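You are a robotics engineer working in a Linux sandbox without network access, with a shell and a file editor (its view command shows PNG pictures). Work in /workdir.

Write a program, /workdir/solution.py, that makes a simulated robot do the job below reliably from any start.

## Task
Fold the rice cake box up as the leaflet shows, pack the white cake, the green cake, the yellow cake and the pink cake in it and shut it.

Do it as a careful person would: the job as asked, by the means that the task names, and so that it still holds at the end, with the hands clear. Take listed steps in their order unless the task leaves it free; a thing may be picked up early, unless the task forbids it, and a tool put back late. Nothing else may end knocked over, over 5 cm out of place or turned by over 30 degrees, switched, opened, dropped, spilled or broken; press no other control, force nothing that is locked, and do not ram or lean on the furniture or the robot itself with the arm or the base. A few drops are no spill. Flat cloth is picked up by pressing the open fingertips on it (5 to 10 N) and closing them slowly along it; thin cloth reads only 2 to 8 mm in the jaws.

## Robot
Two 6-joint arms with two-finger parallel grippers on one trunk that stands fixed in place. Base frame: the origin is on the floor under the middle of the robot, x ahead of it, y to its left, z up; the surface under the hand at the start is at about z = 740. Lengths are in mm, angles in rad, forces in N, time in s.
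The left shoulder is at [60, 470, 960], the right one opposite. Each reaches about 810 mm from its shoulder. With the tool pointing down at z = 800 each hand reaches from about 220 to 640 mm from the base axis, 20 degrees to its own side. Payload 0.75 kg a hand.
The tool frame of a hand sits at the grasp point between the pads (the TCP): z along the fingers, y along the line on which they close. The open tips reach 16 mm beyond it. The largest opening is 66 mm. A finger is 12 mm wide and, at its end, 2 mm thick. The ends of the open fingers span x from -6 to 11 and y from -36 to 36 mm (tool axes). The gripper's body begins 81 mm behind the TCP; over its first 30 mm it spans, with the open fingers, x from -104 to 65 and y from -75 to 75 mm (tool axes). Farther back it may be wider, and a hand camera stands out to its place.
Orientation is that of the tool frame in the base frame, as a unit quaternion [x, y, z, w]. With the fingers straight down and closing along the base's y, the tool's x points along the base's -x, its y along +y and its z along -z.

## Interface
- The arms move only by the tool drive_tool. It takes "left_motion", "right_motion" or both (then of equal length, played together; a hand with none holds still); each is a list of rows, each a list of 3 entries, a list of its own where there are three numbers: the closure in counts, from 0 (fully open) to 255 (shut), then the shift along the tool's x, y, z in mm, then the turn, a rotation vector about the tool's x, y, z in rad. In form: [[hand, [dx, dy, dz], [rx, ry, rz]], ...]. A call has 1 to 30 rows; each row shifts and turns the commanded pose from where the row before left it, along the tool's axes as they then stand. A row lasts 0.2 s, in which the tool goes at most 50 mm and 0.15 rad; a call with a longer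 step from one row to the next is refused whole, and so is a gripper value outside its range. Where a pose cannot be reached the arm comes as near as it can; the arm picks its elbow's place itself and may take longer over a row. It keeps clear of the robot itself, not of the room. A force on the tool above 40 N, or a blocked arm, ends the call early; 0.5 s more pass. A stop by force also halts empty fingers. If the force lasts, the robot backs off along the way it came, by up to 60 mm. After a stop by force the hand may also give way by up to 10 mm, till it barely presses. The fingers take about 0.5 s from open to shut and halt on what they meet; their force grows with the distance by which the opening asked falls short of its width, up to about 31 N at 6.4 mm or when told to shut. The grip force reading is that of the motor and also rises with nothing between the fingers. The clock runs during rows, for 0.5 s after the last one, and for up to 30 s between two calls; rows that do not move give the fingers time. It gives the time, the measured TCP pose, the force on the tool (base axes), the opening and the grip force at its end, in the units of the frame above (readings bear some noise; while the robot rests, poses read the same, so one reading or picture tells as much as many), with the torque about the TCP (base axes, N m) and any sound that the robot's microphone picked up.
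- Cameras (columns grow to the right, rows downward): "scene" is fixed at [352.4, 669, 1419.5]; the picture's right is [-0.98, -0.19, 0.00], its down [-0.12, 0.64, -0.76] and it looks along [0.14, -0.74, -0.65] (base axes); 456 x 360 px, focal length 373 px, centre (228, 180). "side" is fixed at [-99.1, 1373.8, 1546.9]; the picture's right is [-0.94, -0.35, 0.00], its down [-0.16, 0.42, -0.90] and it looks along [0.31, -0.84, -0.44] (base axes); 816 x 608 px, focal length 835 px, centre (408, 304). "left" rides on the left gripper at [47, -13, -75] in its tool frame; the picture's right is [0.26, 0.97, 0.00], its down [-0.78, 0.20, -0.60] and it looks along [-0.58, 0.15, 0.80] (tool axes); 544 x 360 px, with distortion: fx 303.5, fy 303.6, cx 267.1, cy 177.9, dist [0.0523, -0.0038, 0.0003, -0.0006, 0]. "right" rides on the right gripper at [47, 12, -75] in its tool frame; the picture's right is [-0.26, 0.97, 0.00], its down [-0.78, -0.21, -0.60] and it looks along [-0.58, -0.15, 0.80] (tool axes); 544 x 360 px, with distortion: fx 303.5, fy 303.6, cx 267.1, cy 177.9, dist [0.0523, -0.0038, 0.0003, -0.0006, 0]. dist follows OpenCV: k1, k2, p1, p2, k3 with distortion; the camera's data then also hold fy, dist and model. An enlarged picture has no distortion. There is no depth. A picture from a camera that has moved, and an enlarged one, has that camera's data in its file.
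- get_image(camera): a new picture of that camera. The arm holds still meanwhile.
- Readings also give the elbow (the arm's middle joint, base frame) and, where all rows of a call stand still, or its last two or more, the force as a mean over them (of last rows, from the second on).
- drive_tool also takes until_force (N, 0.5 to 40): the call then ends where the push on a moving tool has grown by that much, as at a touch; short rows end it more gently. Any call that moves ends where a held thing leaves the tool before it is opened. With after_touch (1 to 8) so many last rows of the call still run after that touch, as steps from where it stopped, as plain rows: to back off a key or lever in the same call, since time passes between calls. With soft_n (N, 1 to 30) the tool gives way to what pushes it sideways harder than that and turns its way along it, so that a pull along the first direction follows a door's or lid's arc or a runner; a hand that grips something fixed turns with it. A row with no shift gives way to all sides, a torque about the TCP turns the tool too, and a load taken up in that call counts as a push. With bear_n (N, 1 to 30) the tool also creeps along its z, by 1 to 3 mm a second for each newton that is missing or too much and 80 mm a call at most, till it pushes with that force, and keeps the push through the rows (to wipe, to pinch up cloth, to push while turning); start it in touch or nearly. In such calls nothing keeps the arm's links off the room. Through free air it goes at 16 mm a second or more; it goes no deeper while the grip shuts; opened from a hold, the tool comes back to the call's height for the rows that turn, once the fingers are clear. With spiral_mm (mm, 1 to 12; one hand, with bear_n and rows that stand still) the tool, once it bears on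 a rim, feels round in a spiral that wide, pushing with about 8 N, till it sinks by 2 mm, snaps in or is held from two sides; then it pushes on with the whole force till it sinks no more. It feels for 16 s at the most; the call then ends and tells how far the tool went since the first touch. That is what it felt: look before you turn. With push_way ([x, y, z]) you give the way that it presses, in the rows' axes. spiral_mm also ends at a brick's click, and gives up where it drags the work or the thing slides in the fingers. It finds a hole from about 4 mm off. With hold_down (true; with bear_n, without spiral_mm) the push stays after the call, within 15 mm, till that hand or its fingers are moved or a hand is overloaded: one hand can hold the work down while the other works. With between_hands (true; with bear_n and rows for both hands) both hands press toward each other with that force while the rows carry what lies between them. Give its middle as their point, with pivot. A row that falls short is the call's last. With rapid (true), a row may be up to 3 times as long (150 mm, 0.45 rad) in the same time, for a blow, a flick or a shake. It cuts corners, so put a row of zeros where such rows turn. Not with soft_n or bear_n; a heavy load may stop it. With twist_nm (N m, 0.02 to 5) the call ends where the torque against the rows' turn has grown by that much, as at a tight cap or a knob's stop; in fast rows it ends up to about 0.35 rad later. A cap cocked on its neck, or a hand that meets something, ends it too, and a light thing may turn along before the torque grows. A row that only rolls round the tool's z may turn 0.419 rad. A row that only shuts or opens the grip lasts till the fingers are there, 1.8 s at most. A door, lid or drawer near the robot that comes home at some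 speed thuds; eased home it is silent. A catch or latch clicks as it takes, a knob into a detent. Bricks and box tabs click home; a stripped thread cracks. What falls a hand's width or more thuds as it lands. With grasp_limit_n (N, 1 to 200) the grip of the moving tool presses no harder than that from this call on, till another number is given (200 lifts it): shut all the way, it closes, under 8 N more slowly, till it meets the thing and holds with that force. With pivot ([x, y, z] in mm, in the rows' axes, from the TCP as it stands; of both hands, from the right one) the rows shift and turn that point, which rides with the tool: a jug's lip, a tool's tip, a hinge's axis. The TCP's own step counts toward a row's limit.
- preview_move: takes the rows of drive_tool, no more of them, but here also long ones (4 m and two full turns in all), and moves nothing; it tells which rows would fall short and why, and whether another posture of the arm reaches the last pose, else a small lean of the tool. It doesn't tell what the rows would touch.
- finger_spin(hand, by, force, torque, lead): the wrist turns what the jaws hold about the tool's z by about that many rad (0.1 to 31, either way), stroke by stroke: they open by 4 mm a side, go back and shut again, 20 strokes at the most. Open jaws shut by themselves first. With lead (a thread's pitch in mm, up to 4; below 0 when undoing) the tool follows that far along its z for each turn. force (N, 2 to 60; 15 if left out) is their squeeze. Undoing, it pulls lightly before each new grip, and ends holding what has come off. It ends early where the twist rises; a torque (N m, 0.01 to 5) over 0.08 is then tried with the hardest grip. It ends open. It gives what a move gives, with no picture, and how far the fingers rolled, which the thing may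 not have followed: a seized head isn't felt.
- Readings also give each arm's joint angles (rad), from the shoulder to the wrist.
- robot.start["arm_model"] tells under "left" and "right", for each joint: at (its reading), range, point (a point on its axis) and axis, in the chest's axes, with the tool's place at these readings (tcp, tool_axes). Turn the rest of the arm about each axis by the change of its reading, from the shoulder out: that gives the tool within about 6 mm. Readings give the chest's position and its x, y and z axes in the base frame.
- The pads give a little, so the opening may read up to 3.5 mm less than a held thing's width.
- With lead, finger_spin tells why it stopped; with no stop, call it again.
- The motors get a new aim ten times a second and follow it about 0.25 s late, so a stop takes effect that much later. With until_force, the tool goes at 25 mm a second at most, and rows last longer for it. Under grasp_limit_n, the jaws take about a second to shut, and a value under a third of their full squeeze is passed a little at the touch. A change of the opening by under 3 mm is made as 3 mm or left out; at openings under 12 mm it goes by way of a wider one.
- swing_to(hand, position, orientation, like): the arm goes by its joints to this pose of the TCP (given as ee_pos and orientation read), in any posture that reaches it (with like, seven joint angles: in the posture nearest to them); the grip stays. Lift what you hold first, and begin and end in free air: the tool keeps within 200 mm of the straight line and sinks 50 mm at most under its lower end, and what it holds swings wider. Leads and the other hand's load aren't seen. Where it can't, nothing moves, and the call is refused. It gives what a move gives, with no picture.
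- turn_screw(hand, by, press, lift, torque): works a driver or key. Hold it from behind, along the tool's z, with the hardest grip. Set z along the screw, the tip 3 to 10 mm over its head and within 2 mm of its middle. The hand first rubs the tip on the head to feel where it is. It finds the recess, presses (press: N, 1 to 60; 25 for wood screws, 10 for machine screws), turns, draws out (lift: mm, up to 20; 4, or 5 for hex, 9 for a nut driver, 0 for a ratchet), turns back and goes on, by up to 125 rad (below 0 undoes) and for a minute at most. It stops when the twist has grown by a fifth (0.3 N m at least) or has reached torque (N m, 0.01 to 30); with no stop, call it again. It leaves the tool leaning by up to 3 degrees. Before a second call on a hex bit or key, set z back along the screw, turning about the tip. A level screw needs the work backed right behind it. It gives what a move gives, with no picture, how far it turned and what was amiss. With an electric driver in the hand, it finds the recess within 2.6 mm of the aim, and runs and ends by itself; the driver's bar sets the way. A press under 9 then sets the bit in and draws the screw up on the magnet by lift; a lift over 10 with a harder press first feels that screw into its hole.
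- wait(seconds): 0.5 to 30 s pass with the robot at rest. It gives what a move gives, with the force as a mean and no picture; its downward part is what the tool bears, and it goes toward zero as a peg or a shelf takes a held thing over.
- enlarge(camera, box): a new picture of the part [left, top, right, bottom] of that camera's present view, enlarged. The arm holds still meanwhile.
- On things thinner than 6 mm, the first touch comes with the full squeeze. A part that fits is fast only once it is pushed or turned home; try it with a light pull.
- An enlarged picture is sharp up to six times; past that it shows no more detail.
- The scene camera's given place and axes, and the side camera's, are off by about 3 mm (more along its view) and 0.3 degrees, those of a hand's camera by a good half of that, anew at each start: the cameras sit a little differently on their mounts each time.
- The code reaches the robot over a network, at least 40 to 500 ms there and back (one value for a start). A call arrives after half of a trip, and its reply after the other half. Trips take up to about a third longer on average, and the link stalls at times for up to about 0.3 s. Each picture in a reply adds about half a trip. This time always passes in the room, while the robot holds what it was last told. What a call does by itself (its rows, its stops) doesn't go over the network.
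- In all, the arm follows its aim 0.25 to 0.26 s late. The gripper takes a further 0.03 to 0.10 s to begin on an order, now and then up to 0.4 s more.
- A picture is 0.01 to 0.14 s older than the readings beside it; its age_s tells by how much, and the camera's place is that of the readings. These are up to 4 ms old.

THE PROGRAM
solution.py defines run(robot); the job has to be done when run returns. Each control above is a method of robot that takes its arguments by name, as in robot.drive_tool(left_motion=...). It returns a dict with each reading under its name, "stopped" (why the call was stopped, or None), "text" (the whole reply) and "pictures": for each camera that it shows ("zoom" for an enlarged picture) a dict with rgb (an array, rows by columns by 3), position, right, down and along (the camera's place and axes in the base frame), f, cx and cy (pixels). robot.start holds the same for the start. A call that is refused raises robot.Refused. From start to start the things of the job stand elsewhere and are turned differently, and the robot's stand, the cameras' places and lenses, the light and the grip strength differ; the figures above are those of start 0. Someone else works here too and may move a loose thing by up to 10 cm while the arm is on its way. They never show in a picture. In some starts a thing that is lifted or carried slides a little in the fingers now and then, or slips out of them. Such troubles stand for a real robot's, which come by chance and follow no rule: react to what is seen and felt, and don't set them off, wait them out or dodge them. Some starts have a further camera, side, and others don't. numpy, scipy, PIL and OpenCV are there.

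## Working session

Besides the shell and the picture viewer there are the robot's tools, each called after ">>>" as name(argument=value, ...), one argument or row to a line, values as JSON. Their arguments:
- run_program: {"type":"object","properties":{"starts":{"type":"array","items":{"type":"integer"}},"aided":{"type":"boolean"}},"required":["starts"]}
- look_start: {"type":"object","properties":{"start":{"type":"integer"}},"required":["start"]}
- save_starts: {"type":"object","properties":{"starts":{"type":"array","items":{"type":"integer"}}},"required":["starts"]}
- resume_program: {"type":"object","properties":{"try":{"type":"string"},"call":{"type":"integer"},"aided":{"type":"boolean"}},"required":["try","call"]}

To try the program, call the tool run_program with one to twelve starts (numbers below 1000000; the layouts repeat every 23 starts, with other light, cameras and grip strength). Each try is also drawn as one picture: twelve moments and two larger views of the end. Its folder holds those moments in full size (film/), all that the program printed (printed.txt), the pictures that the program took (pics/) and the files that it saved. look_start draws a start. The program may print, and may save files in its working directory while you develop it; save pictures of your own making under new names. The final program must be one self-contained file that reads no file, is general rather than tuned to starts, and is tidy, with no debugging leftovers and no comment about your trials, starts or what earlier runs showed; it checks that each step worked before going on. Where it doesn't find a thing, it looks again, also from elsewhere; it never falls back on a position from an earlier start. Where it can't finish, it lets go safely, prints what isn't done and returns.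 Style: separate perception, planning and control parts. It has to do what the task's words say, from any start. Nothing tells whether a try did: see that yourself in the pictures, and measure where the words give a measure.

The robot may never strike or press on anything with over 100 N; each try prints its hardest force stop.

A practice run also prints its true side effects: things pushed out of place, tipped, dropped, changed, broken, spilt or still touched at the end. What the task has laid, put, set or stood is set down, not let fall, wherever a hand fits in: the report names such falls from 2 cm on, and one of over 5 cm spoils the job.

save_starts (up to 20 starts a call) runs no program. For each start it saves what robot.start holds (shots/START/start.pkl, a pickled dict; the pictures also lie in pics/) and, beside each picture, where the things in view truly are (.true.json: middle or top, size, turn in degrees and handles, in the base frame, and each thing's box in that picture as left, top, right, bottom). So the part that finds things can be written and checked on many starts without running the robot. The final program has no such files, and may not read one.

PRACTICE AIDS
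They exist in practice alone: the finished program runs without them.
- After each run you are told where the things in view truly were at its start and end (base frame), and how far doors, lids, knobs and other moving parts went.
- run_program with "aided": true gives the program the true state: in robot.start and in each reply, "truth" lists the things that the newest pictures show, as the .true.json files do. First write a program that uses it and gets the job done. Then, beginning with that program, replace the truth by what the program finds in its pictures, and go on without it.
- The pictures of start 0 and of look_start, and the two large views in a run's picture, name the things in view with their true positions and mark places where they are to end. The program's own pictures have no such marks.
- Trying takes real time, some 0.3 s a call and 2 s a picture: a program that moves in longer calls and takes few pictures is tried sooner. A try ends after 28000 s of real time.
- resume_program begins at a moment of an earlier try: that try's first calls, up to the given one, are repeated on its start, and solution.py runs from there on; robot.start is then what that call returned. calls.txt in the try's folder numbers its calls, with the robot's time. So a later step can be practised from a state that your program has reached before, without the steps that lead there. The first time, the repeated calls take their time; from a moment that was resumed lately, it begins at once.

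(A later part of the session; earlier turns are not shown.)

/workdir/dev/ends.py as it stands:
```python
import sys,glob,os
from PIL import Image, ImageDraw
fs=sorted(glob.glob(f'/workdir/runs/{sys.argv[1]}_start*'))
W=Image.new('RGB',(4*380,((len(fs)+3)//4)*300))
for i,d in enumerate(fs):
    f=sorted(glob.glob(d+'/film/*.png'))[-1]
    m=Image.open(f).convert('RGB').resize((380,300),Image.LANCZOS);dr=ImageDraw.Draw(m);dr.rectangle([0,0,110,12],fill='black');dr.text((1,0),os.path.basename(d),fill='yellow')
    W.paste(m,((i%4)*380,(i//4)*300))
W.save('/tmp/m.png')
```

>>> run_program(
  starts=[150,151,152,153,154,155,156,157,158,159,160,161],
)

```text
start 150: the program ran to its end; ended at 1644 s after 879 calls; force stops 2, the hardest at 40 N; side effects: none; picture: runs/099_start150/film.png
truly, at the start (base frame, mm): rice cake box middle [446.0, 267.0, 741.0], turned -16.0 degrees; white cake middle [464.0, -113.0, 767.0], turned 93.0 degrees; rice cake box inside top [447.0, 268.0, 743.0], turned -16.0 degrees; green cake middle [455.0, -17.0, 767.0], turned 101.0 degrees; yellow cake middle [368.0, -121.0, 767.0], turned 89.0 degrees; pink cake middle [360.0, -26.0, 767.0], turned 97.0 degrees; rice cake box left front ear middle [310.0, 193.0, 741.0], turned to -0.0 degrees (shut 90.0, open 0.0); rice cake box inner wall middle [403.0, 111.0, 741.0], turned to -0.0 degrees (shut 90.0, open 0.0); rice cake box wall top middle [410.0, 137.0, 741.0], turned to -0.0 degrees (shut 90.0, open 0.0); rice cake box front wall middle [418.0, 164.0, 741.0], turned to -0.0 degrees (shut 90.0, open 0.0); rice cake box left side middle [339.0, 296.0, 741.0], turned to 0.0 degrees (shut 90.0, open 0.0); cake board middle [412.0, -69.0, 746.0],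 turned 95.0 degrees; rice cake box right front ear middle [524.0, 133.0, 741.0], turned to -0.0 degrees (shut 90.0, open 0.0); rice cake box right side middle [553.0, 237.0, 741.0], turned to 0.0 degrees (shut 90.0, open 0.0); rice cake box left back ear middle [368.0, 398.0, 741.0], turned to 0.0 degrees (shut 90.0, open 0.0); rice cake box back wall middle [475.0, 369.0, 741.0], turned to -0.0 degrees (shut 90.0, open 0.0)
truly, at the end (base frame, mm): rice cake box middle [338.0, 176.0, 741.0], turned -37.0 degrees; white cake middle [333.0, 225.0, 758.0], turned 144.0 degrees; rice cake box inside top [339.0, 177.0, 743.0], turned -37.0 degrees; green cake middle [294.0, 176.0, 758.0], turned 143.0 degrees; yellow cake middle [388.0, 184.0, 758.0], turned -128.0 degrees; pink cake middle [350.0, 135.0, 758.0], turned -127.0 degrees; rice cake box left back ear middle [338.0, 274.0, 766.0], turned to 89.4 degrees (shut 90.0, open 0.0); rice cake box left lid wing middle [276.0, 228.0, 772.0], turned to 93.5 degrees (shut 90.0, open 0.0); rice cake box left side middle [269.0, 228.0, 766.0], turned to 89.5 degrees (shut 90.0, open 0.0); rice cake box back wall middle [388.0, 242.0, 766.0], turned to 87.4 degrees (shut 90.0, open 0.0); rice cake box lid middle [342.0, 181.0, 790.0], turned to 92.6 degrees (shut 90.0, open 0.0); rice cake box right back ear middle [433.0, 203.0, 766.0], turned to 89.4 degrees (shut 90.0, open 0.0); rice cake box left front ear middle [245.0, 148.0, 766.0], turned to 89.6 degrees (shut 90.0, open 0.0); rice cake box wall top middle [291.0, 113.0, 791.0], turned to 80.9 degrees (shut 90.0, open 0.0); cake board middle [412.0, -69.0, 746.0], turned 95.0 degrees; rice cake box lid flap middle [296.0, 120.0, 770.0], turned to 87.1 degrees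 (shut 90.0, open 0.0)
truly, parts that move: rice cake box left front ear turns from 90 (shut) to 0 (open) degrees: -0 at the start, -30.4 to 159.1 on the way, 89.6 at the end; rice cake box inner wall turns from 90 (shut) to 0 (open) degrees: -0 at the start, -0 to 107.7 on the way, 98.2 at the end; rice cake box wall top turns from 90 (shut) to 0 (open) degrees: -0 at the start, -0 to 97.6 on the way, 80.9 at the end; rice cake box front wall turns from 90 (shut) to 0 (open) degrees: -0 at the start, -0.1 to 90.5 on the way, 89.5 at the end; rice cake box left side turns from 90 (shut) to 0 (open) degrees: 0 at the start, -0.2 to 149.3 on the way, 89.5 at the end; rice cake box right front ear turns from 90 (shut) to 0 (open) degrees: -0 at the start, -21.6 to 154.2 on the way, 89.6 at the end; rice cake box right side turns from 90 (shut) to 0 (open) degrees: 0 at the start, 0 to 144.2 on the way, 89.5 at the end; rice cake box left back ear turns from 90 (shut) to 0 (open) degrees: 0 at the start, -31.1 to 160.6 on the way, 89.4 at the end
The box is folded, packed and shut.

start 151: the program ran to its end; ended at 1460 s after 755 calls; force stops 1, the hardest at 40 N; side effects: none; picture: runs/099_start151/film.png
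truly, at the start (base frame, mm): rice cake box middle [324.0, 169.0, 741.0], turned -65.0 degrees; white cake middle [536.0, -114.0, 767.0], turned 179.0 degrees; rice cake box inside top [325.0, 169.0, 743.0], turned -65.0 degrees; green cake middle [440.0, -116.0, 767.0], turned -173.0 degrees; yellow cake middle [539.0, -210.0, 767.0], turned 175.0 degrees; pink cake middle [443.0, -212.0, 767.0], turned -177.0 degrees; cake board middle [489.0, -163.0, 746.0], turned -179.0 degrees; rice cake box front wall middle [227.0, 125.0, 741.0], turned to -0.0 degrees (shut 90.0, open 0.0); rice cake box right front ear middle [272.0, 23.0, 741.0], turned to -0.0 degrees (shut 90.0, open 0.0); rice cake box wall top middle [202.0, 113.0, 741.0], turned to -0.0 degrees (shut 90.0, open 0.0); rice cake box right side middle [370.0, 68.0, 741.0], turned to 0.0 degrees (shut 90.0, open 0.0); rice cake box inner wall middle [177.0, 102.0, 741.0], turned to -0.0 degrees (shut 90.0, open 0.0); rice cake box left front ear middle [180.0, 225.0, 741.0], turned to -0.0 degrees (shut 90.0, open 0.0); rice cake box left side middle [278.0, 270.0, 741.0], turned to 0.0 degrees (shut 90.0, open 0.0); rice cake box right back ear middle [466.0, 112.0, 741.0], turned to 0.0 degrees (shut 90.0, open 0.0); rice cake box back wall middle [420.0, 213.0, 741.0], turned to -0.0 degrees (shut 90.0, open 0.0)
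truly, at the end (base frame, mm): rice cake box middle [322.0, 119.0, 741.0], turned -21.0 degrees; white cake middle [303.0, 171.0, 758.0], turned -110.0 degrees; rice cake box inside top [322.0, 120.0, 743.0], turned -21.0 degrees; green cake middle [278.0, 110.0, 758.0], turned 158.0 degrees; yellow cake middle [366.0, 145.0, 758.0], turned -111.0 degrees; pink cake middle [340.0, 80.0, 758.0], turned -111.0 degrees; rice cake box left back ear middle [294.0, 213.0, 766.0], turned to 89.6 degrees (shut 90.0, open 0.0); rice cake box back wall middle [351.0, 195.0, 766.0], turned to 89.6 degrees (shut 90.0, open 0.0); rice cake box wall top middle [294.0, 45.0, 791.0], turned to 80.2 degrees (shut 90.0, open 0.0); rice cake box left lid wing middle [246.0, 150.0, 768.0], turned to 89.8 degrees (shut 90.0, open 0.0); rice cake box lid middle [324.0, 124.0, 787.0], turned to 92.9 degrees (shut 90.0, open 0.0); rice cake box left side middle [241.0, 149.0, 766.0], turned to 89.5 degrees (shut 90.0, open 0.0); rice cake box right back ear middle [405.0, 171.0, 766.0], turned to 89.6 degrees (shut 90.0, open 0.0); rice cake box right front ear middle [348.0, 25.0, 766.0], turned to 89.6 degrees (shut 90.0, open 0.0); cake board middle [489.0, -163.0, 746.0], turned -179.0 degrees; rice cake box front wall middle [293.0, 42.0, 766.0], turned to 89.5 degrees (shut 90.0, open 0.0)
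truly, parts that move: rice cake box front wall turns from 90 (shut) to 0 (open) degrees: -0 at the start, -0 to 90.6 on the way, 89.5 at the end; rice cake box right front ear turns from 90 (shut) to 0 (open) degrees: -0 at the start, -22.3 to 151.9 on the way, 89.6 at the end; rice cake box wall top turns from 90 (shut) to 0 (open) degrees: -0 at the start, -0.1 to 97.9 on the way, 80.2 at the end; rice cake box right side turns from 90 (shut) to 0 (open) degrees: 0 at the start, 0 to 144.3 on the way, 89.5 at the end; rice cake box inner wall turns from 90 (shut) to 0 (open) degrees: -0 at the start, -0.1 to 108.6 on the way, 98.9 at the end; rice cake box left front ear turns from 90 (shut) to 0 (open) degrees: -0 at the start, -32.9 to 160.8 on the way, 89.6 at the end; rice cake box left side turns from 90 (shut) to 0 (open) degrees: 0 at the start, -0.3 to 149.2 on the way, 89.5 at the end; rice cake box right back ear turns from 90 (shut) to 0 (open) degrees: 0 at the start, -22.8 to 161.8 on the way, 89.6 at the end
The box is folded, packed and shut.

start 152: the program ran to its end; ended at 1479 s after 819 calls; force stops 3, the hardest at 40 N; side effects: none; picture: runs/099_start152/film.png
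truly, at the start (base frame, mm): rice cake box middle [295.0, 65.0, 741.0], turned -58.0 degrees; white cake middle [402.0, -223.0, 767.0], turned -157.0 degrees; rice cake box inside top [297.0, 66.0, 743.0], turned -58.0 degrees; green cake middle [315.0, -263.0, 767.0], turned -149.0 degrees; yellow cake middle [442.0, -310.0, 767.0], turned -161.0 degrees; pink cake middle [355.0, -351.0, 767.0], turned -153.0 degrees; rice cake box right side middle [354.0, -30.0, 741.0], turned to 0.0 degrees (shut 90.0, open 0.0); rice cake box right back ear middle [444.0, 26.0, 741.0], turned to 0.0 degrees (shut 90.0, open 0.0); rice cake box back wall middle [386.0, 121.0, 741.0], turned to -0.0 degrees (shut 90.0, open 0.0); rice cake box right front ear middle [262.0, -86.0, 741.0], turned to -0.0 degrees (shut 90.0, open 0.0); rice cake box front wall middle [205.0, 9.0, 741.0], turned to -0.0 degrees (shut 90.0, open 0.0); cake board middle [379.0, -287.0, 746.0], turned -155.0 degrees; rice cake box wall top middle [181.0, -6.0, 741.0], turned to -0.0 degrees (shut 90.0, open 0.0); rice cake box left side middle [237.0, 160.0, 741.0], turned to 0.0 degrees (shut 90.0, open 0.0); rice cake box right lid wing middle [527.0, 90.0, 741.0], turned to 0.0 degrees (shut 90.0, open 0.0); rice cake box inner wall middle [158.0, -20.0, 741.0], turned to -0.0 degrees (shut 90.0, open 0.0)
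truly, at the end (base frame, mm): rice cake box middle [335.0, -13.0, 741.0], turned -31.0 degrees; white cake middle [327.0, 39.0, 758.0], turned -31.0 degrees; rice cake box inside top [336.0, -11.0, 743.0], turned -31.0 degrees; green cake middle [291.0, -12.0, 758.0], turned -31.0 degrees; yellow cake middle [388.0, 5.0, 758.0], turned -30.0 degrees; pink cake middle [352.0, -52.0, 758.0], turned -30.0 degrees; rice cake box wall top middle [295.0, -80.0, 791.0], turned to 79.7 degrees (shut 90.0, open 0.0); rice cake box right front ear middle [344.0, -110.0, 766.0], turned to 89.6 degrees (shut 90.0, open 0.0); rice cake box lid flap middle [299.0, -73.0, 773.0], turned to 87.8 degrees (shut 90.0, open 0.0); rice cake box front wall middle [293.0, -83.0, 766.0], turned to 89.5 degrees (shut 90.0, open 0.0); rice cake box inner wall middle [297.0, -77.0, 768.0], turned to 99.4 degrees (shut 90.0, open 0.0); cake board middle [379.0, -287.0, 746.0], turned -155.0 degrees; rice cake box lid middle [338.0, -7.0, 792.0], turned to 91.8 degrees (shut 90.0, open 0.0); rice cake box right lid wing middle [406.0, -51.0, 773.0], turned to 93.9 degrees (shut 90.0, open 0.0); rice cake box right side middle [409.0, -57.0, 766.0], turned to 89.5 degrees (shut 90.0, open 0.0); rice cake box left lid wing middle [267.0, 32.0, 773.0], turned to 91.3 degrees (shut 90.0, open 0.0)
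truly, parts that move: rice cake box right side turns from 90 (shut) to 0 (open) degrees: 0 at the start, 0 to 147.8 on the way, 89.5 at the end; rice cake box right back ear turns from 90 (shut) to 0 (open) degrees: 0 at the start, -27.8 to 162.5 on the way, 89.4 at the end; rice cake box back wall turns from 90 (shut) to 0 (open) degrees: -0 at the start, -6.3 to 90.5 on the way, 87.4 at the end; rice cake box right front ear turns from 90 (shut) to 0 (open) degrees: -0 at the start, -26.4 to 157.3 on the way, 89.6 at the end; rice cake box front wall turns from 90 (shut) to 0 (open) degrees: -0 at the start, -0.1 to 90.5 on the way, 89.5 at the end; rice cake box wall top turns from 90 (shut) to 0 (open) degrees: -0 at the start, -0 to 98.2 on the way, 79.7 at the end; rice cake box left side turns from 90 (shut) to 0 (open) degrees: 0 at the start, -0.3 to 145.3 on the way, 89.8 at the end; rice cake box right lid wing turns from 90 (shut) to 0 (open) degrees: 0 at the start, 0 to 170.4 on the way, 93.9 at the end
The box is folded, packed and shut.

start 153: the program ran to its end; ended at 1359 s after 843 calls; force stops 3, the hardest at 40 N; side effects: none; picture: runs/099_start153/film.png
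truly, at the start (base frame, mm): rice cake box middle [270.0, 175.0, 741.0], turned -70.0 degrees; white cake middle [340.0, -183.0, 767.0], turned -19.0 degrees; rice cake box inside top [272.0, 175.0, 743.0], turned -70.0 degrees; green cake middle [432.0, -212.0, 767.0], turned -11.0 degrees; yellow cake middle [369.0, -92.0, 767.0], turned -23.0 degrees; pink cake middle [461.0, -120.0, 767.0], turned -15.0 degrees; rice cake box right side middle [308.0, 70.0, 741.0], turned to 0.0 degrees (shut 90.0, open 0.0); rice cake box right back ear middle [407.0, 106.0, 741.0], turned to 0.0 degrees (shut 90.0, open 0.0); rice cake box back wall middle [370.0, 211.0, 741.0], turned to -0.0 degrees (shut 90.0, open 0.0); rice cake box right front ear middle [207.0, 34.0, 741.0], turned to -0.0 degrees (shut 90.0, open 0.0); cake board middle [401.0, -152.0, 746.0], turned -17.0 degrees; rice cake box right lid wing middle [502.0, 151.0, 741.0], turned to 0.0 degrees (shut 90.0, open 0.0); rice cake box front wall middle [170.0, 139.0, 741.0], turned to -0.0 degrees (shut 90.0, open 0.0); rice cake box lid middle [465.0, 245.0, 741.0], turned to 0.0 degrees (shut 90.0, open 0.0); rice cake box wall top middle [144.0, 129.0, 741.0], turned to -0.0 degrees (shut 90.0, open 0.0); rice cake box left side middle [232.0, 279.0, 741.0], turned to 0.0 degrees (shut 90.0, open 0.0)
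truly, at the end (base frame, mm): rice cake box middle [318.0, 110.0, 741.0], turned -19.0 degrees; white cake middle [296.0, 160.0, 758.0], turned 72.0 degrees; rice cake box inside top [318.0, 112.0, 743.0], turned -19.0 degrees; green cake middle [276.0, 98.0, 758.0], turned 159.0 degrees; yellow cake middle [363.0, 133.0, 758.0], turned 72.0 degrees; pink cake middle [342.0, 75.0, 758.0], turned -19.0 degrees; rice cake box left back ear middle [288.0, 204.0, 766.0], turned to 89.4 degrees (shut 90.0, open 0.0); cake board middle [401.0, -154.0, 746.0], turned -17.0 degrees; rice cake box back wall middle [345.0, 189.0, 766.0], turned to 87.4 degrees (shut 90.0, open 0.0); rice cake box wall top middle [292.0, 36.0, 791.0], turned to 78.8 degrees (shut 90.0, open 0.0); rice cake box lid middle [320.0, 117.0, 790.0], turned to 92.6 degrees (shut 90.0, open 0.0); rice cake box left lid wing middle [243.0, 141.0, 772.0], turned to 94.3 degrees (shut 90.0, open 0.0); rice cake box right back ear middle [400.0, 165.0, 766.0], turned to 89.4 degrees (shut 90.0, open 0.0); rice cake box right front ear middle [346.0, 17.0, 766.0], turned to 89.6 degrees (shut 90.0, open 0.0); rice cake box left side middle [236.0, 139.0, 766.0], turned to 89.5 degrees (shut 90.0, open 0.0); rice cake box front wall middle [291.0, 33.0, 766.0], turned to 89.5 degrees (shut 90.0, open 0.0)
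truly, parts that move: rice cake box right side turns from 90 (shut) to 0 (open) degrees: 0 at the start, 0 to 147.2 on the way, 89.5 at the end; rice cake box right back ear turns from 90 (shut) to 0 (open) degrees: 0 at the start, -29.6 to 161.8 on the way, 89.4 at the end; rice cake box back wall turns from 90 (shut) to 0 (open) degrees: -0 at the start, -8.7 to 90.5 on the way, 87.4 at the end; rice cake box right front ear turns from 90 (shut) to 0 (open) degrees: -0 at the start, -28.4 to 158.7 on the way, 89.6 at the end; rice cake box right lid wing turns from 90 (shut) to 0 (open) degrees: 0 at the start, -0.7 to 169 on the way, 89.6 at the end; rice cake box front wall turns from 90 (shut) to 0 (open) degrees: -0 at the start, -0.1 to 90.6 on the way, 89.5 at the end; rice cake box lid turns from 90 (shut) to 0 (open) degrees: 0 at the start, -1.8 to 92.6 on the way, 92.6 at the end; rice cake box wall top turns from 90 (shut) to 0 (open) degrees: -0 at the start, -0 to 96.3 on the way, 78.8 at the end
The box is folded, packed and shut.

start 154: the program ran to its end; ended at 1669 s after 865 calls; force stops 2, the hardest at 40 N; side effects: none; picture: runs/099_start154/film.png
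truly, at the start (base frame, mm): rice cake box middle [370.0, 297.0, 741.0], turned -77.0 degrees; white cake middle [567.0, 4.0, 767.0], turned 169.0 degrees; rice cake box inside top [371.0, 297.0, 743.0], turned -77.0 degrees; green cake middle [472.0, 18.0, 767.0], turned 177.0 degrees; yellow cake middle [552.0, -91.0, 767.0], turned 165.0 degrees; pink cake middle [457.0, -77.0, 767.0], turned 173.0 degrees; rice cake box right front ear middle [289.0, 165.0, 741.0], turned to -0.0 degrees (shut 90.0, open 0.0); rice cake box right side middle [394.0, 188.0, 741.0], turned to 0.0 degrees (shut 90.0, open 0.0); rice cake box front wall middle [266.0, 274.0, 741.0], turned to -0.0 degrees (shut 90.0, open 0.0); rice cake box wall top middle [239.0, 268.0, 741.0], turned to -0.0 degrees (shut 90.0, open 0.0); rice cake box inner wall middle [212.0, 262.0, 741.0], turned to -0.0 degrees (shut 90.0, open 0.0); rice cake box right back ear middle [497.0, 211.0, 741.0], turned to 0.0 degrees (shut 90.0, open 0.0); rice cake box left front ear middle [241.0, 382.0, 741.0], turned to -0.0 degrees (shut 90.0, open 0.0); cake board middle [512.0, -36.0, 746.0], turned 171.0 degrees; rice cake box back wall middle [474.0, 320.0, 741.0], turned to -0.0 degrees (shut 90.0, open 0.0); rice cake box left side middle [346.0, 405.0, 741.0], turned to 0.0 degrees (shut 90.0, open 0.0)
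truly, at the end (base frame, mm): rice cake box middle [331.0, 161.0, 741.0], turned -32.0 degrees; white cake middle [322.0, 208.0, 758.0], turned 148.0 degrees; rice cake box inside top [332.0, 162.0, 743.0], turned -32.0 degrees; green cake middle [281.0, 158.0, 758.0], turned -122.0 degrees; yellow cake middle [382.0, 172.0, 758.0], turned 147.0 degrees; pink cake middle [351.0, 121.0, 758.0], turned 148.0 degrees; rice cake box left back ear middle [323.0, 259.0, 766.0], turned to 89.4 degrees (shut 90.0, open 0.0); rice cake box left lid wing middle [265.0, 207.0, 772.0], turned to 96.1 degrees (shut 90.0, open 0.0); rice cake box back wall middle [375.0, 230.0, 766.0], turned to 87.4 degrees (shut 90.0, open 0.0); rice cake box left side middle [258.0, 207.0, 766.0], turned to 89.5 degrees (shut 90.0, open 0.0); rice cake box lid middle [335.0, 167.0, 791.0], turned to 92.4 degrees (shut 90.0, open 0.0); rice cake box right back ear middle [423.0, 195.0, 766.0], turned to 89.4 degrees (shut 90.0, open 0.0); rice cake box wall top middle [289.0, 94.0, 791.0], turned to 79.3 degrees (shut 90.0, open 0.0); rice cake box lid flap middle [293.0, 101.0, 771.0], turned to 87.2 degrees (shut 90.0, open 0.0); rice cake box right lid wing middle [401.0, 121.0, 772.0], turned to 95.8 degrees (shut 90.0, open 0.0); rice cake box inner wall middle [291.0, 97.0, 768.0], turned to 99.7 degrees (shut 90.0, open 0.0)
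truly, parts that move: rice cake box right front ear turns from 90 (shut) to 0 (open) degrees: -0 at the start, -19.3 to 161.2 on the way, 89.9 at the end; rice cake box right side turns from 90 (shut) to 0 (open) degrees: 0 at the start, 0 to 145.3 on the way, 89.5 at the end; rice cake box front wall turns from 90 (shut) to 0 (open) degrees: -0 at the start, -0.1 to 90.5 on the way, 89.5 at the end; rice cake box wall top turns from 90 (shut) to 0 (open) degrees: -0 at the start, -0 to 97.5 on the way, 79.3 at the end; rice cake box inner wall turns from 90 (shut) to 0 (open) degrees: -0 at the start, -0 to 110 on the way, 99.7 at the end; rice cake box right back ear turns from 90 (shut) to 0 (open) degrees: 0 at the start, -20.9 to 160.1 on the way, 89.4 at the end; rice cake box left front ear turns from 90 (shut) to 0 (open) degrees: -0 at the start, -35.9 to 156 on the way, 89.6 at the end; rice cake box back wall turns from 90 (shut) to 0 (open) degrees: -0 at the start, -8.6 to 90.5 on the way, 87.4 at the end
The box is folded, packed and shut.

start 155: the program ran to its end; ended at 1525 s after 866 calls; force stops 2, the hardest at 40 N; side effects: none; picture: runs/099_start155/film.png
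truly, at the start (base frame, mm): rice cake box middle [334.0, 254.0, 741.0], turned -60.0 degrees; white cake middle [339.0, -172.0, 767.0], turned -14.0 degrees; rice cake box inside top [336.0, 255.0, 743.0], turned -60.0 degrees; green cake middle [433.0, -191.0, 767.0], turned -6.0 degrees; yellow cake middle [359.0, -78.0, 767.0], turned -18.0 degrees; pink cake middle [453.0, -98.0, 767.0], turned -10.0 degrees; cake board middle [396.0, -135.0, 746.0], turned -12.0 degrees; rice cake box back wall middle [426.0, 308.0, 741.0], turned to -0.0 degrees (shut 90.0, open 0.0); rice cake box right back ear middle [481.0, 211.0, 741.0], turned to 0.0 degrees (shut 90.0, open 0.0); rice cake box right side middle [390.0, 158.0, 741.0], turned to 0.0 degrees (shut 90.0, open 0.0); rice cake box lid middle [514.0, 358.0, 741.0], turned to 0.0 degrees (shut 90.0, open 0.0); rice cake box left back ear middle [370.0, 403.0, 741.0], turned to 0.0 degrees (shut 90.0, open 0.0); rice cake box left side middle [279.0, 350.0, 741.0], turned to 0.0 degrees (shut 90.0, open 0.0); rice cake box right lid wing middle [567.0, 272.0, 741.0], turned to 0.0 degrees (shut 90.0, open 0.0); rice cake box front wall middle [242.0, 201.0, 741.0], turned to -0.0 degrees (shut 90.0, open 0.0); rice cake box right front ear middle [297.0, 104.0, 741.0], turned to -0.0 degrees (shut 90.0, open 0.0)
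truly, at the end (base frame, mm): rice cake box middle [332.0, 127.0, 741.0], turned -33.0 degrees; white cake middle [323.0, 172.0, 758.0], turned -121.0 degrees; green cake middle [286.0, 120.0, 758.0], turned -29.0 degrees; yellow cake middle [382.0, 134.0, 758.0], turned 59.0 degrees; pink cake middle [350.0, 83.0, 758.0], turned -33.0 degrees; rice cake box left back ear middle [326.0, 225.0, 766.0], turned to 89.4 degrees (shut 90.0, open 0.0); cake board middle [396.0, -135.0, 746.0], turned -12.0 degrees; rice cake box left lid wing middle [266.0, 175.0, 773.0], turned to 89.1 degrees (shut 90.0, open 0.0); rice cake box back wall middle [378.0, 196.0, 766.0], turned to 87.3 degrees (shut 90.0, open 0.0); rice cake box left side middle [260.0, 174.0, 766.0], turned to 89.6 degrees (shut 90.0, open 0.0); rice cake box lid middle [336.0, 133.0, 792.0], turned to 91.9 degrees (shut 90.0, open 0.0); rice cake box wall top middle [289.0, 61.0, 791.0], turned to 81.3 degrees (shut 90.0, open 0.0); rice cake box right back ear middle [425.0, 159.0, 766.0], turned to 89.4 degrees (shut 90.0, open 0.0); rice cake box front wall middle [287.0, 58.0, 766.0], turned to 89.5 degrees (shut 90.0, open 0.0); rice cake box lid flap middle [294.0, 68.0, 773.0], turned to 87.7 degrees (shut 90.0, open 0.0); rice cake box inner wall middle [291.0, 64.0, 767.0], turned to 97.8 degrees (shut 90.0, open 0.0)
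truly, parts that move: rice cake box back wall turns from 90 (shut) to 0 (open) degrees: -0 at the start, -10.1 to 90.6 on the way, 87.3 at the end; rice cake box right back ear turns from 90 (shut) to 0 (open) degrees: 0 at the start, -29.3 to 160.4 on the way, 89.4 at the end; rice cake box right side turns from 90 (shut) to 0 (open) degrees: 0 at the start, -0.1 to 148.5 on the way, 89.5 at the end; rice cake box lid turns from 90 (shut) to 0 (open) degrees: 0 at the start, -1.8 to 92.5 on the way, 91.9 at the end; rice cake box left back ear turns from 90 (shut) to 0 (open) degrees: 0 at the start, -46.9 to 158.7 on the way, 89.4 at the end; rice cake box left side turns from 90 (shut) to 0 (open) degrees: 0 at the start, -0.2 to 151.5 on the way, 89.6 at the end; rice cake box right lid wing turns from 90 (shut) to 0 (open) degrees: 0 at the start, 0 to 167.1 on the way, 89.4 at the end; rice cake box front wall turns from 90 (shut) to 0 (open) degrees: -0 at the start, -0 to 90.5 on the way, 89.5 at the end
The box is folded, packed and shut.

start 156: the program ran to its end; ended at 1683 s after 978 calls; force stops 3, the hardest at 40 N; side effects: none; picture: runs/099_start156/film.png
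truly, at the start (base frame, mm): rice cake box middle [308.0, 280.0, 741.0], turned -104.0 degrees; white cake middle [313.0, -112.0, 767.0], turned -12.0 degrees; rice cake box inside top [310.0, 280.0, 743.0], turned -104.0 degrees; green cake middle [408.0, -129.0, 767.0], turned -4.0 degrees; yellow cake middle [329.0, -18.0, 767.0], turned -16.0 degrees; pink cake middle [424.0, -34.0, 767.0], turned -8.0 degrees; cake board middle [369.0, -73.0, 746.0], turned -10.0 degrees; rice cake box back wall middle [411.0, 254.0, 741.0], turned to -0.0 degrees (shut 90.0, open 0.0); rice cake box right back ear middle [384.0, 147.0, 741.0], turned to 0.0 degrees (shut 90.0, open 0.0); rice cake box right side middle [281.0, 172.0, 741.0], turned to 0.0 degrees (shut 90.0, open 0.0); rice cake box left back ear middle [437.0, 362.0, 741.0], turned to 0.0 degrees (shut 90.0, open 0.0); rice cake box left side middle [335.0, 388.0, 741.0], turned to 0.0 degrees (shut 90.0, open 0.0); rice cake box lid middle [509.0, 230.0, 741.0], turned to 0.0 degrees (shut 90.0, open 0.0); rice cake box right lid wing middle [488.0, 131.0, 741.0], turned to 0.0 degrees (shut 90.0, open 0.0); rice cake box front wall middle [205.0, 306.0, 741.0], turned to -0.0 degrees (shut 90.0, open 0.0); rice cake box left lid wing middle [537.0, 327.0, 741.0], turned to 0.0 degrees (shut 90.0, open 0.0)
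truly, at the end (base frame, mm): rice cake box middle [331.0, 173.0, 741.0], turned -38.0 degrees; white cake middle [327.0, 224.0, 758.0], turned 142.0 degrees; rice cake box inside top [332.0, 174.0, 743.0], turned -38.0 degrees; green cake middle [286.0, 172.0, 758.0], turned 143.0 degrees; yellow cake middle [379.0, 179.0, 758.0], turned 52.0 degrees; pink cake middle [340.0, 130.0, 758.0], turned 140.0 degrees; rice cake box left back ear middle [332.0, 271.0, 766.0], turned to 89.6 degrees (shut 90.0, open 0.0); rice cake box left lid wing middle [269.0, 227.0, 768.0], turned to 88.7 degrees (shut 90.0, open 0.0); rice cake box left side middle [262.0, 226.0, 766.0], turned to 89.7 degrees (shut 90.0, open 0.0); rice cake box back wall middle [382.0, 238.0, 766.0], turned to 87.6 degrees (shut 90.0, open 0.0); rice cake box lid middle [335.0, 178.0, 787.0], turned to 94.8 degrees (shut 90.0, open 0.0); cake board middle [369.0, -73.0, 746.0], turned -10.0 degrees; rice cake box right back ear middle [426.0, 198.0, 766.0], turned to 89.5 degrees (shut 90.0, open 0.0); rice cake box left front ear middle [237.0, 146.0, 766.0], turned to 89.6 degrees (shut 90.0, open 0.0); rice cake box wall top middle [283.0, 111.0, 791.0], turned to 77.5 degrees (shut 90.0, open 0.0); rice cake box inner wall middle [285.0, 114.0, 768.0], turned to 101.4 degrees (shut 90.0, open 0.0)
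truly, parts that move: rice cake box back wall turns from 90 (shut) to 0 (open) degrees: -0 at the start, -10.7 to 90.6 on the way, 87.6 at the end; rice cake box right back ear turns from 90 (shut) to 0 (open) degrees: 0 at the start, -26.5 to 160.9 on the way, 89.5 at the end; rice cake box right side turns from 90 (shut) to 0 (open) degrees: 0 at the start, 0 to 145.6 on the way, 89.7 at the end; rice cake box left back ear turns from 90 (shut) to 0 (open) degrees: 0 at the start, -21.5 to 161 on the way, 89.6 at the end; rice cake box left side turns from 90 (shut) to 0 (open) degrees: 0 at the start, 0 to 143.8 on the way, 89.7 at the end; rice cake box lid turns from 90 (shut) to 0 (open) degrees: 0 at the start, -1.8 to 94.9 on the way, 94.8 at the end; rice cake box right lid wing turns from 90 (shut) to 0 (open) degrees: 0 at the start, 0 to 170 on the way, 93.6 at the end; rice cake box front wall turns from 90 (shut) to 0 (open) degrees: -0 at the start, -0 to 91.4 on the way, 89.6 at the end
The box is folded, packed and shut.

start 157: the program ran to its end; ended at 1592 s after 814 calls; force stops 2, the hardest at 40 N; side effects: none; picture: runs/099_start157/film.png
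truly, at the start (base frame, mm): rice cake box middle [331.0, 168.0, 741.0], turned -86.0 degrees; white cake middle [372.0, -108.0, 767.0], turned -106.0 degrees; rice cake box inside top [333.0, 168.0, 743.0], turned -86.0 degrees; green cake middle [350.0, -202.0, 767.0], turned -98.0 degrees; yellow cake middle [466.0, -131.0, 767.0], turned -110.0 degrees; pink cake middle [443.0, -224.0, 767.0], turned -102.0 degrees; rice cake box right side middle [340.0, 57.0, 741.0], turned to 0.0 degrees (shut 90.0, open 0.0); rice cake box front wall middle [225.0, 160.0, 741.0], turned to -0.0 degrees (shut 90.0, open 0.0); rice cake box back wall middle [437.0, 176.0, 741.0], turned to -0.0 degrees (shut 90.0, open 0.0); rice cake box right front ear middle [232.0, 49.0, 741.0], turned to -0.0 degrees (shut 90.0, open 0.0); rice cake box right back ear middle [445.0, 65.0, 741.0], turned to 0.0 degrees (shut 90.0, open 0.0); rice cake box wall top middle [197.0, 158.0, 741.0], turned to -0.0 degrees (shut 90.0, open 0.0); cake board middle [408.0, -166.0, 746.0], turned -104.0 degrees; rice cake box left side middle [323.0, 279.0, 741.0], turned to 0.0 degrees (shut 90.0, open 0.0); rice cake box inner wall middle [170.0, 156.0, 741.0], turned to 0.0 degrees (shut 90.0, open 0.0); rice cake box left front ear middle [216.0, 271.0, 741.0], turned to -0.0 degrees (shut 90.0, open 0.0)
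truly, at the end (base frame, mm): rice cake box middle [338.0, 103.0, 741.0], turned -31.0 degrees; white cake middle [324.0, 152.0, 758.0], turned -31.0 degrees; rice cake box inside top [339.0, 105.0, 743.0], turned -31.0 degrees; green cake middle [290.0, 93.0, 758.0], turned -25.0 degrees; yellow cake middle [389.0, 123.0, 758.0], turned -32.0 degrees; pink cake middle [354.0, 60.0, 758.0], turned -30.0 degrees; cake board middle [408.0, -166.0, 746.0], turned -104.0 degrees; rice cake box left back ear middle [327.0, 201.0, 766.0], turned to 89.4 degrees (shut 90.0, open 0.0); rice cake box wall top middle [298.0, 36.0, 791.0], turned to 79.1 degrees (shut 90.0, open 0.0); rice cake box back wall middle [380.0, 174.0, 766.0], turned to 87.4 degrees (shut 90.0, open 0.0); rice cake box left lid wing middle [270.0, 148.0, 772.0], turned to 93.3 degrees (shut 90.0, open 0.0); rice cake box right front ear middle [347.0, 6.0, 766.0], turned to 89.6 degrees (shut 90.0, open 0.0); rice cake box left side middle [263.0, 148.0, 766.0], turned to 89.5 degrees (shut 90.0, open 0.0); rice cake box front wall middle [296.0, 33.0, 766.0], turned to 89.5 degrees (shut 90.0, open 0.0); rice cake box lid middle [341.0, 109.0, 791.0], turned to 92.3 degrees (shut 90.0, open 0.0); rice cake box inner wall middle [300.0, 39.0, 768.0], turned to 100.0 degrees (shut 90.0, open 0.0)
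truly, parts that move: rice cake box right side turns from 90 (shut) to 0 (open) degrees: 0 at the start, -0.1 to 149.3 on the way, 89.5 at the end; rice cake box front wall turns from 90 (shut) to 0 (open) degrees: -0 at the start, -0.1 to 90.5 on the way, 89.5 at the end; rice cake box back wall turns from 90 (shut) to 0 (open) degrees: -0 at the start, -10.4 to 90.9 on the way, 87.4 at the end; rice cake box right front ear turns from 90 (shut) to 0 (open) degrees: -0 at the start, -29.9 to 154.9 on the way, 89.6 at the end; rice cake box right back ear turns from 90 (shut) to 0 (open) degrees: 0 at the start, -31.8 to 159.4 on the way, 89.7 at the end; rice cake box wall top turns from 90 (shut) to 0 (open) degrees: -0 at the start, -0 to 97.6 on the way, 79.1 at the end; rice cake box left side turns from 90 (shut) to 0 (open) degrees: 0 at the start, -0.2 to 147.5 on the way, 89.5 at the end; rice cake box inner wall turns from 90 (shut) to 0 (open) degrees: 0 at the start, -0.1 to 110.2 on the way, 100 at the end
The box is folded, packed and shut.

start 158: the program ran to its end; ended at 1572 s after 768 calls; force stops 0; side effects: none; picture: runs/099_start158/film.png
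truly, at the start (base frame, mm): rice cake box middle [322.0, 166.0, 741.0], turned -63.0 degrees; white cake middle [462.0, -53.0, 767.0], turned -133.0 degrees; rice cake box inside top [324.0, 167.0, 743.0], turned -63.0 degrees; green cake middle [399.0, -126.0, 767.0], turned -125.0 degrees; yellow cake middle [534.0, -117.0, 767.0], turned -137.0 degrees; pink cake middle [471.0, -189.0, 767.0], turned -129.0 degrees; rice cake box right side middle [372.0, 67.0, 741.0], turned to 0.0 degrees (shut 90.0, open 0.0); rice cake box front wall middle [227.0, 119.0, 741.0], turned to -0.0 degrees (shut 90.0, open 0.0); rice cake box back wall middle [417.0, 214.0, 741.0], turned to -0.0 degrees (shut 90.0, open 0.0); rice cake box left side middle [273.0, 266.0, 741.0], turned to 0.0 degrees (shut 90.0, open 0.0); rice cake box wall top middle [202.0, 106.0, 741.0], turned to -0.0 degrees (shut 90.0, open 0.0); rice cake box right front ear middle [276.0, 19.0, 741.0], turned to -0.0 degrees (shut 90.0, open 0.0); rice cake box right back ear middle [467.0, 114.0, 741.0], turned to 0.0 degrees (shut 90.0, open 0.0); rice cake box inner wall middle [178.0, 94.0, 741.0], turned to -0.0 degrees (shut 90.0, open 0.0); rice cake box left front ear middle [177.0, 218.0, 741.0], turned to -0.0 degrees (shut 90.0, open 0.0); rice cake box left back ear middle [367.0, 313.0, 741.0], turned to 0.0 degrees (shut 90.0, open 0.0)
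truly, at the end (base frame, mm): rice cake box middle [338.0, 168.0, 741.0], turned -36.0 degrees; white cake middle [330.0, 216.0, 758.0], turned -37.0 degrees; rice cake box inside top [339.0, 169.0, 743.0], turned -36.0 degrees; green cake middle [295.0, 167.0, 758.0], turned -36.0 degrees; yellow cake middle [388.0, 179.0, 758.0], turned -37.0 degrees; pink cake middle [349.0, 126.0, 758.0], turned -35.0 degrees; rice cake box left back ear middle [336.0, 266.0, 766.0], turned to 89.4 degrees (shut 90.0, open 0.0); rice cake box left lid wing middle [274.0, 218.0, 772.0], turned to 92.8 degrees (shut 90.0, open 0.0); rice cake box left side middle [268.0, 218.0, 766.0], turned to 90.0 degrees (shut 90.0, open 0.0); rice cake box back wall middle [386.0, 235.0, 766.0], turned to 87.4 degrees (shut 90.0, open 0.0); rice cake box lid middle [342.0, 173.0, 791.0], turned to 92.1 degrees (shut 90.0, open 0.0); rice cake box right back ear middle [432.0, 197.0, 766.0], turned to 89.4 degrees (shut 90.0, open 0.0); rice cake box left front ear middle [246.0, 137.0, 766.0], turned to 89.6 degrees (shut 90.0, open 0.0); rice cake box wall top middle [292.0, 104.0, 791.0], turned to 80.5 degrees (shut 90.0, open 0.0); cake board middle [467.0, -121.0, 746.0], turned -131.0 degrees; rice cake box lid flap middle [297.0, 111.0, 772.0], turned to 87.5 degrees (shut 90.0, open 0.0)
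truly, parts that move: rice cake box right side turns from 90 (shut) to 0 (open) degrees: 0 at the start, 0 to 146.7 on the way, 89.5 at the end; rice cake box front wall turns from 90 (shut) to 0 (open) degrees: -0 at the start, -0.1 to 91.4 on the way, 89.5 at the end; rice cake box back wall turns from 90 (shut) to 0 (open) degrees: -0 at the start, -5.8 to 90.6 on the way, 87.4 at the end; rice cake box left side turns from 90 (shut) to 0 (open) degrees: 0 at the start, -0.2 to 146.4 on the way, 90 at the end; rice cake box wall top turns from 90 (shut) to 0 (open) degrees: -0 at the start, -0.1 to 98 on the way, 80.5 at the end; rice cake box right front ear turns from 90 (shut) to 0 (open) degrees: -0 at the start, -23.1 to 154.7 on the way, 89.6 at the end; rice cake box right back ear turns from 90 (shut) to 0 (open) degrees: 0 at the start, -24 to 159.2 on the way, 89.4 at the end; rice cake box inner wall turns from 90 (shut) to 0 (open) degrees: -0 at the start, -0 to 108.7 on the way, 98.6 at the end
The box is folded, packed and shut.

start 159: the program ran to its end; ended at 1553 s after 862 calls; force stops 5, the hardest at 40 N; side effects: none; picture: runs/099_start159/film.png
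truly, at the start (base frame, mm): rice cake box middle [287.0, 130.0, 741.0], turned -65.0 degrees; white cake middle [387.0, -227.0, 767.0], turned 32.0 degrees; rice cake box inside top [288.0, 131.0, 743.0], turned -65.0 degrees; green cake middle [466.0, -174.0, 767.0], turned 40.0 degrees; yellow cake middle [333.0, -148.0, 767.0], turned 28.0 degrees; pink cake middle [413.0, -94.0, 767.0], turned 36.0 degrees; cake board middle [400.0, -161.0, 746.0], turned 34.0 degrees; rice cake box right side middle [334.0, 30.0, 741.0], turned to 0.0 degrees (shut 90.0, open 0.0); rice cake box right back ear middle [429.0, 75.0, 741.0], turned to 0.0 degrees (shut 90.0, open 0.0); rice cake box back wall middle [383.0, 176.0, 741.0], turned to -0.0 degrees (shut 90.0, open 0.0); rice cake box right front ear middle [237.0, -16.0, 741.0], turned to -0.0 degrees (shut 90.0, open 0.0); rice cake box front wall middle [190.0, 85.0, 741.0], turned to -0.0 degrees (shut 90.0, open 0.0); rice cake box right lid wing middle [520.0, 129.0, 741.0], turned to 0.0 degrees (shut 90.0, open 0.0); rice cake box wall top middle [165.0, 73.0, 741.0], turned to -0.0 degrees (shut 90.0, open 0.0); rice cake box left side middle [239.0, 231.0, 741.0], turned to 0.0 degrees (shut 90.0, open 0.0); rice cake box lid middle [474.0, 219.0, 741.0], turned to 0.0 degrees (shut 90.0, open 0.0)
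truly, at the end (base frame, mm): rice cake box middle [346.0, 116.0, 741.0], turned -24.0 degrees; white cake middle [330.0, 159.0, 758.0], turned 157.0 degrees; rice cake box inside top [347.0, 118.0, 743.0], turned -24.0 degrees; green cake middle [301.0, 104.0, 758.0], turned 157.0 degrees; yellow cake middle [393.0, 134.0, 758.0], turned 156.0 degrees; pink cake middle [365.0, 76.0, 758.0], turned 66.0 degrees; rice cake box left back ear middle [325.0, 212.0, 766.0], turned to 89.4 degrees (shut 90.0, open 0.0); cake board middle [400.0, -161.0, 746.0], turned 34.0 degrees; rice cake box back wall middle [380.0, 192.0, 766.0], turned to 87.4 degrees (shut 90.0, open 0.0); rice cake box left lid wing middle [274.0, 154.0, 772.0], turned to 91.5 degrees (shut 90.0, open 0.0); rice cake box left side middle [267.0, 152.0, 766.0], turned to 89.5 degrees (shut 90.0, open 0.0); rice cake box lid middle [349.0, 123.0, 791.0], turned to 92.4 degrees (shut 90.0, open 0.0); rice cake box wall top middle [314.0, 45.0, 791.0], turned to 77.3 degrees (shut 90.0, open 0.0); rice cake box right front ear middle [366.0, 21.0, 766.0], turned to 89.6 degrees (shut 90.0, open 0.0); rice cake box right back ear middle [433.0, 164.0, 766.0], turned to 89.4 degrees (shut 90.0, open 0.0); rice cake box front wall middle [313.0, 42.0, 766.0], turned to 89.6 degrees (shut 90.0, open 0.0)
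truly, parts that move: rice cake box right side turns from 90 (shut) to 0 (open) degrees: 0 at the start, 0 to 148.3 on the way, 89.5 at the end; rice cake box right back ear turns from 90 (shut) to 0 (open) degrees: 0 at the start, -28.2 to 161.3 on the way, 89.4 at the end; rice cake box back wall turns from 90 (shut) to 0 (open) degrees: -0 at the start, -7.8 to 90.6 on the way, 87.4 at the end; rice cake box right front ear turns from 90 (shut) to 0 (open) degrees: -0 at the start, -27.8 to 151.2 on the way, 89.6 at the end; rice cake box front wall turns from 90 (shut) to 0 (open) degrees: -0 at the start, -0 to 91.1 on the way, 89.6 at the end; rice cake box right lid wing turns from 90 (shut) to 0 (open) degrees: 0 at the start, 0 to 170.1 on the way, 92.6 at the end; rice cake box wall top turns from 90 (shut) to 0 (open) degrees: -0 at the start, -0 to 96.4 on the way, 77.3 at the end; rice cake box left side turns from 90 (shut) to 0 (open) degrees: 0 at the start, -0.2 to 146 on the way, 89.5 at the end
The box is folded, packed and shut.

start 160: the program ran to its end; ended at 1333 s after 821 calls; force stops 0; side effects: none; picture: runs/099_start160/film.png
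truly, at the start (base frame, mm): rice cake box middle [340.0, 199.0, 741.0], turned -74.0 degrees; white cake middle [423.0, -181.0, 767.0], turned 85.0 degrees; rice cake box inside top [341.0, 199.0, 743.0], turned -74.0 degrees; green cake middle [428.0, -85.0, 767.0], turned 93.0 degrees; yellow cake middle [327.0, -176.0, 767.0], turned 81.0 degrees; pink cake middle [332.0, -80.0, 767.0], turned 89.0 degrees; rice cake box right side middle [371.0, 92.0, 741.0], turned to 0.0 degrees (shut 90.0, open 0.0); rice cake box front wall middle [238.0, 169.0, 741.0], turned to -0.0 degrees (shut 90.0, open 0.0); cake board middle [377.0, -130.0, 746.0], turned 87.0 degrees; rice cake box right front ear middle [268.0, 62.0, 741.0], turned to -0.0 degrees (shut 90.0, open 0.0); rice cake box wall top middle [211.0, 161.0, 741.0], turned to -0.0 degrees (shut 90.0, open 0.0); rice cake box right back ear middle [472.0, 122.0, 741.0], turned to 0.0 degrees (shut 90.0, open 0.0); rice cake box back wall middle [441.0, 229.0, 741.0], turned to -0.0 degrees (shut 90.0, open 0.0); rice cake box inner wall middle [184.0, 153.0, 741.0], turned to 0.0 degrees (shut 90.0, open 0.0); rice cake box left side middle [308.0, 305.0, 741.0], turned to 0.0 degrees (shut 90.0, open 0.0); rice cake box left front ear middle [205.0, 275.0, 741.0], turned to -0.0 degrees (shut 90.0, open 0.0)
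truly, at the end (base frame, mm): rice cake box middle [335.0, 162.0, 741.0], turned -35.0 degrees; white cake middle [327.0, 214.0, 758.0], turned -35.0 degrees; rice cake box inside top [336.0, 164.0, 743.0], turned -35.0 degrees; green cake middle [289.0, 160.0, 758.0], turned 145.0 degrees; yellow cake middle [380.0, 170.0, 758.0], turned -35.0 degrees; pink cake middle [344.0, 119.0, 758.0], turned 55.0 degrees; rice cake box left back ear middle [331.0, 261.0, 766.0], turned to 89.4 degrees (shut 90.0, open 0.0); rice cake box left lid wing middle [271.0, 212.0, 772.0], turned to 93.0 degrees (shut 90.0, open 0.0); rice cake box left side middle [264.0, 212.0, 766.0], turned to 89.5 degrees (shut 90.0, open 0.0); rice cake box back wall middle [382.0, 231.0, 766.0], turned to 87.4 degrees (shut 90.0, open 0.0); rice cake box lid middle [339.0, 168.0, 791.0], turned to 92.0 degrees (shut 90.0, open 0.0); cake board middle [377.0, -130.0, 746.0], turned 87.0 degrees; rice cake box right back ear middle [429.0, 193.0, 766.0], turned to 89.4 degrees (shut 90.0, open 0.0); rice cake box left front ear middle [243.0, 131.0, 766.0], turned to 89.6 degrees (shut 90.0, open 0.0); rice cake box wall top middle [291.0, 98.0, 791.0], turned to 78.5 degrees (shut 90.0, open 0.0); rice cake box lid flap middle [295.0, 105.0, 772.0], turned to 87.5 degrees (shut 90.0, open 0.0)
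truly, parts that move: rice cake box right side turns from 90 (shut) to 0 (open) degrees: 0 at the start, 0 to 148.5 on the way, 89.5 at the end; rice cake box front wall turns from 90 (shut) to 0 (open) degrees: -0 at the start, -0.2 to 90.5 on the way, 89.5 at the end; rice cake box right front ear turns from 90 (shut) to 0 (open) degrees: -0 at the start, -27.8 to 159.6 on the way, 89.6 at the end; rice cake box wall top turns from 90 (shut) to 0 (open) degrees: -0 at the start, -0 to 97.7 on the way, 78.5 at the end; rice cake box right back ear turns from 90 (shut) to 0 (open) degrees: 0 at the start, -28.5 to 161.1 on the way, 89.4 at the end; rice cake box back wall turns from 90 (shut) to 0 (open) degrees: -0 at the start, -7.7 to 90.6 on the way, 87.4 at the end; rice cake box inner wall turns from 90 (shut) to 0 (open) degrees: 0 at the start, 0 to 111 on the way, 100.5 at the end; rice cake box left side turns from 90 (shut) to 0 (open) degrees: 0 at the start, -0.3 to 152 on the way, 89.5 at the end
The box is folded, packed and shut.

start 161: the program ran to its end; ended at 1501 s after 756 calls; force stops 0; side effects: none; picture: runs/099_start161/film.png
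truly, at the start (base frame, mm): rice cake box middle [314.0, 114.0, 741.0], turned -113.0 degrees; white cake middle [425.0, -285.0, 767.0], turned 56.0 degrees; rice cake box inside top [315.0, 113.0, 743.0], turned -113.0 degrees; green cake middle [476.0, -204.0, 767.0], turned 64.0 degrees; yellow cake middle [344.0, -234.0, 767.0], turned 52.0 degrees; pink cake middle [395.0, -153.0, 767.0], turned 60.0 degrees; cake board middle [410.0, -219.0, 746.0], turned 58.0 degrees; rice cake box right side middle [270.0, 12.0, 741.0], turned to 0.0 degrees (shut 90.0, open 0.0); rice cake box right back ear middle [367.0, -30.0, 741.0], turned to 0.0 degrees (shut 90.0, open 0.0); rice cake box right front ear middle [171.0, 54.0, 741.0], turned to -0.0 degrees (shut 90.0, open 0.0); rice cake box front wall middle [216.0, 156.0, 741.0], turned to -0.0 degrees (shut 90.0, open 0.0); rice cake box back wall middle [411.0, 72.0, 741.0], turned to -0.0 degrees (shut 90.0, open 0.0); rice cake box wall top middle [190.0, 167.0, 741.0], turned to -0.0 degrees (shut 90.0, open 0.0); rice cake box inner wall middle [165.0, 177.0, 741.0], turned to 0.0 degrees (shut 90.0, open 0.0); rice cake box left side middle [357.0, 216.0, 741.0], turned to 0.0 degrees (shut 90.0, open 0.0); rice cake box right lid wing middle [468.0, -62.0, 741.0], turned to 0.0 degrees (shut 90.0, open 0.0)
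truly, at the end (base frame, mm): rice cake box middle [340.0, 64.0, 741.0], turned -25.0 degrees; white cake middle [326.0, 114.0, 758.0], turned -26.0 degrees; rice cake box inside top [340.0, 66.0, 743.0], turned -25.0 degrees; green cake middle [298.0, 57.0, 758.0], turned 156.0 degrees; yellow cake middle [390.0, 85.0, 758.0], turned -24.0 degrees; pink cake middle [361.0, 26.0, 758.0], turned 154.0 degrees; rice cake box wall top middle [306.0, -7.0, 791.0], turned to 80.2 degrees (shut 90.0, open 0.0); cake board middle [410.0, -219.0, 746.0], turned 58.0 degrees; rice cake box front wall middle [305.0, -10.0, 766.0], turned to 89.5 degrees (shut 90.0, open 0.0); rice cake box lid flap middle [310.0, 1.0, 773.0], turned to 87.8 degrees (shut 90.0, open 0.0); rice cake box inner wall middle [308.0, -3.0, 768.0], turned to 98.9 degrees (shut 90.0, open 0.0); rice cake box left back ear middle [320.0, 160.0, 766.0], turned to 89.4 degrees (shut 90.0, open 0.0); rice cake box left front ear middle [254.0, 18.0, 766.0], turned to 89.6 degrees (shut 90.0, open 0.0); rice cake box lid middle [343.0, 71.0, 792.0], turned to 91.8 degrees (shut 90.0, open 0.0); rice cake box back wall middle [375.0, 139.0, 766.0], turned to 87.4 degrees (shut 90.0, open 0.0); rice cake box right lid wing middle [414.0, 33.0, 773.0], turned to 93.2 degrees (shut 90.0, open 0.0)
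truly, parts that move: rice cake box right side turns from 90 (shut) to 0 (open) degrees: 0 at the start, 0 to 149 on the way, 89.5 at the end; rice cake box right back ear turns from 90 (shut) to 0 (open) degrees: 0 at the start, -37.4 to 156.4 on the way, 89.8 at the end; rice cake box right front ear turns from 90 (shut) to 0 (open) degrees: -0 at the start, -37.1 to 150.6 on the way, 89.6 at the end; rice cake box front wall turns from 90 (shut) to 0 (open) degrees: -0 at the start, -0.1 to 90.6 on the way, 89.5 at the end; rice cake box back wall turns from 90 (shut) to 0 (open) degrees: -0 at the start, -7.4 to 90.5 on the way, 87.4 at the end; rice cake box wall top turns from 90 (shut) to 0 (open) degrees: -0 at the start, -0 to 96.3 on the way, 80.2 at the end; rice cake box inner wall turns from 90 (shut) to 0 (open) degrees: 0 at the start, 0 to 108.1 on the way, 98.9 at the end; rice cake box left side turns from 90 (shut) to 0 (open) degrees: 0 at the start, -0.2 to 147.2 on the way, 88.8 at the end
The box is folded, packed and shut.
```

```bash
cd /workdir; python3 dev/ends.py 099; python3 -c "
from PIL import Image;print(Image.open('/tmp/m.png').size)"; grep -l "held thing left" runs/099_*/calls.txt; head -5 runs/099_start156/calls.txt | cut -c1-200
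```

```text
(1520, 900)
1 7.3 s drive_tool
2 13.6 s drive_tool
3 13.7 s get_image
4 13.9 s enlarge
5 20.8 s drive_tool
```

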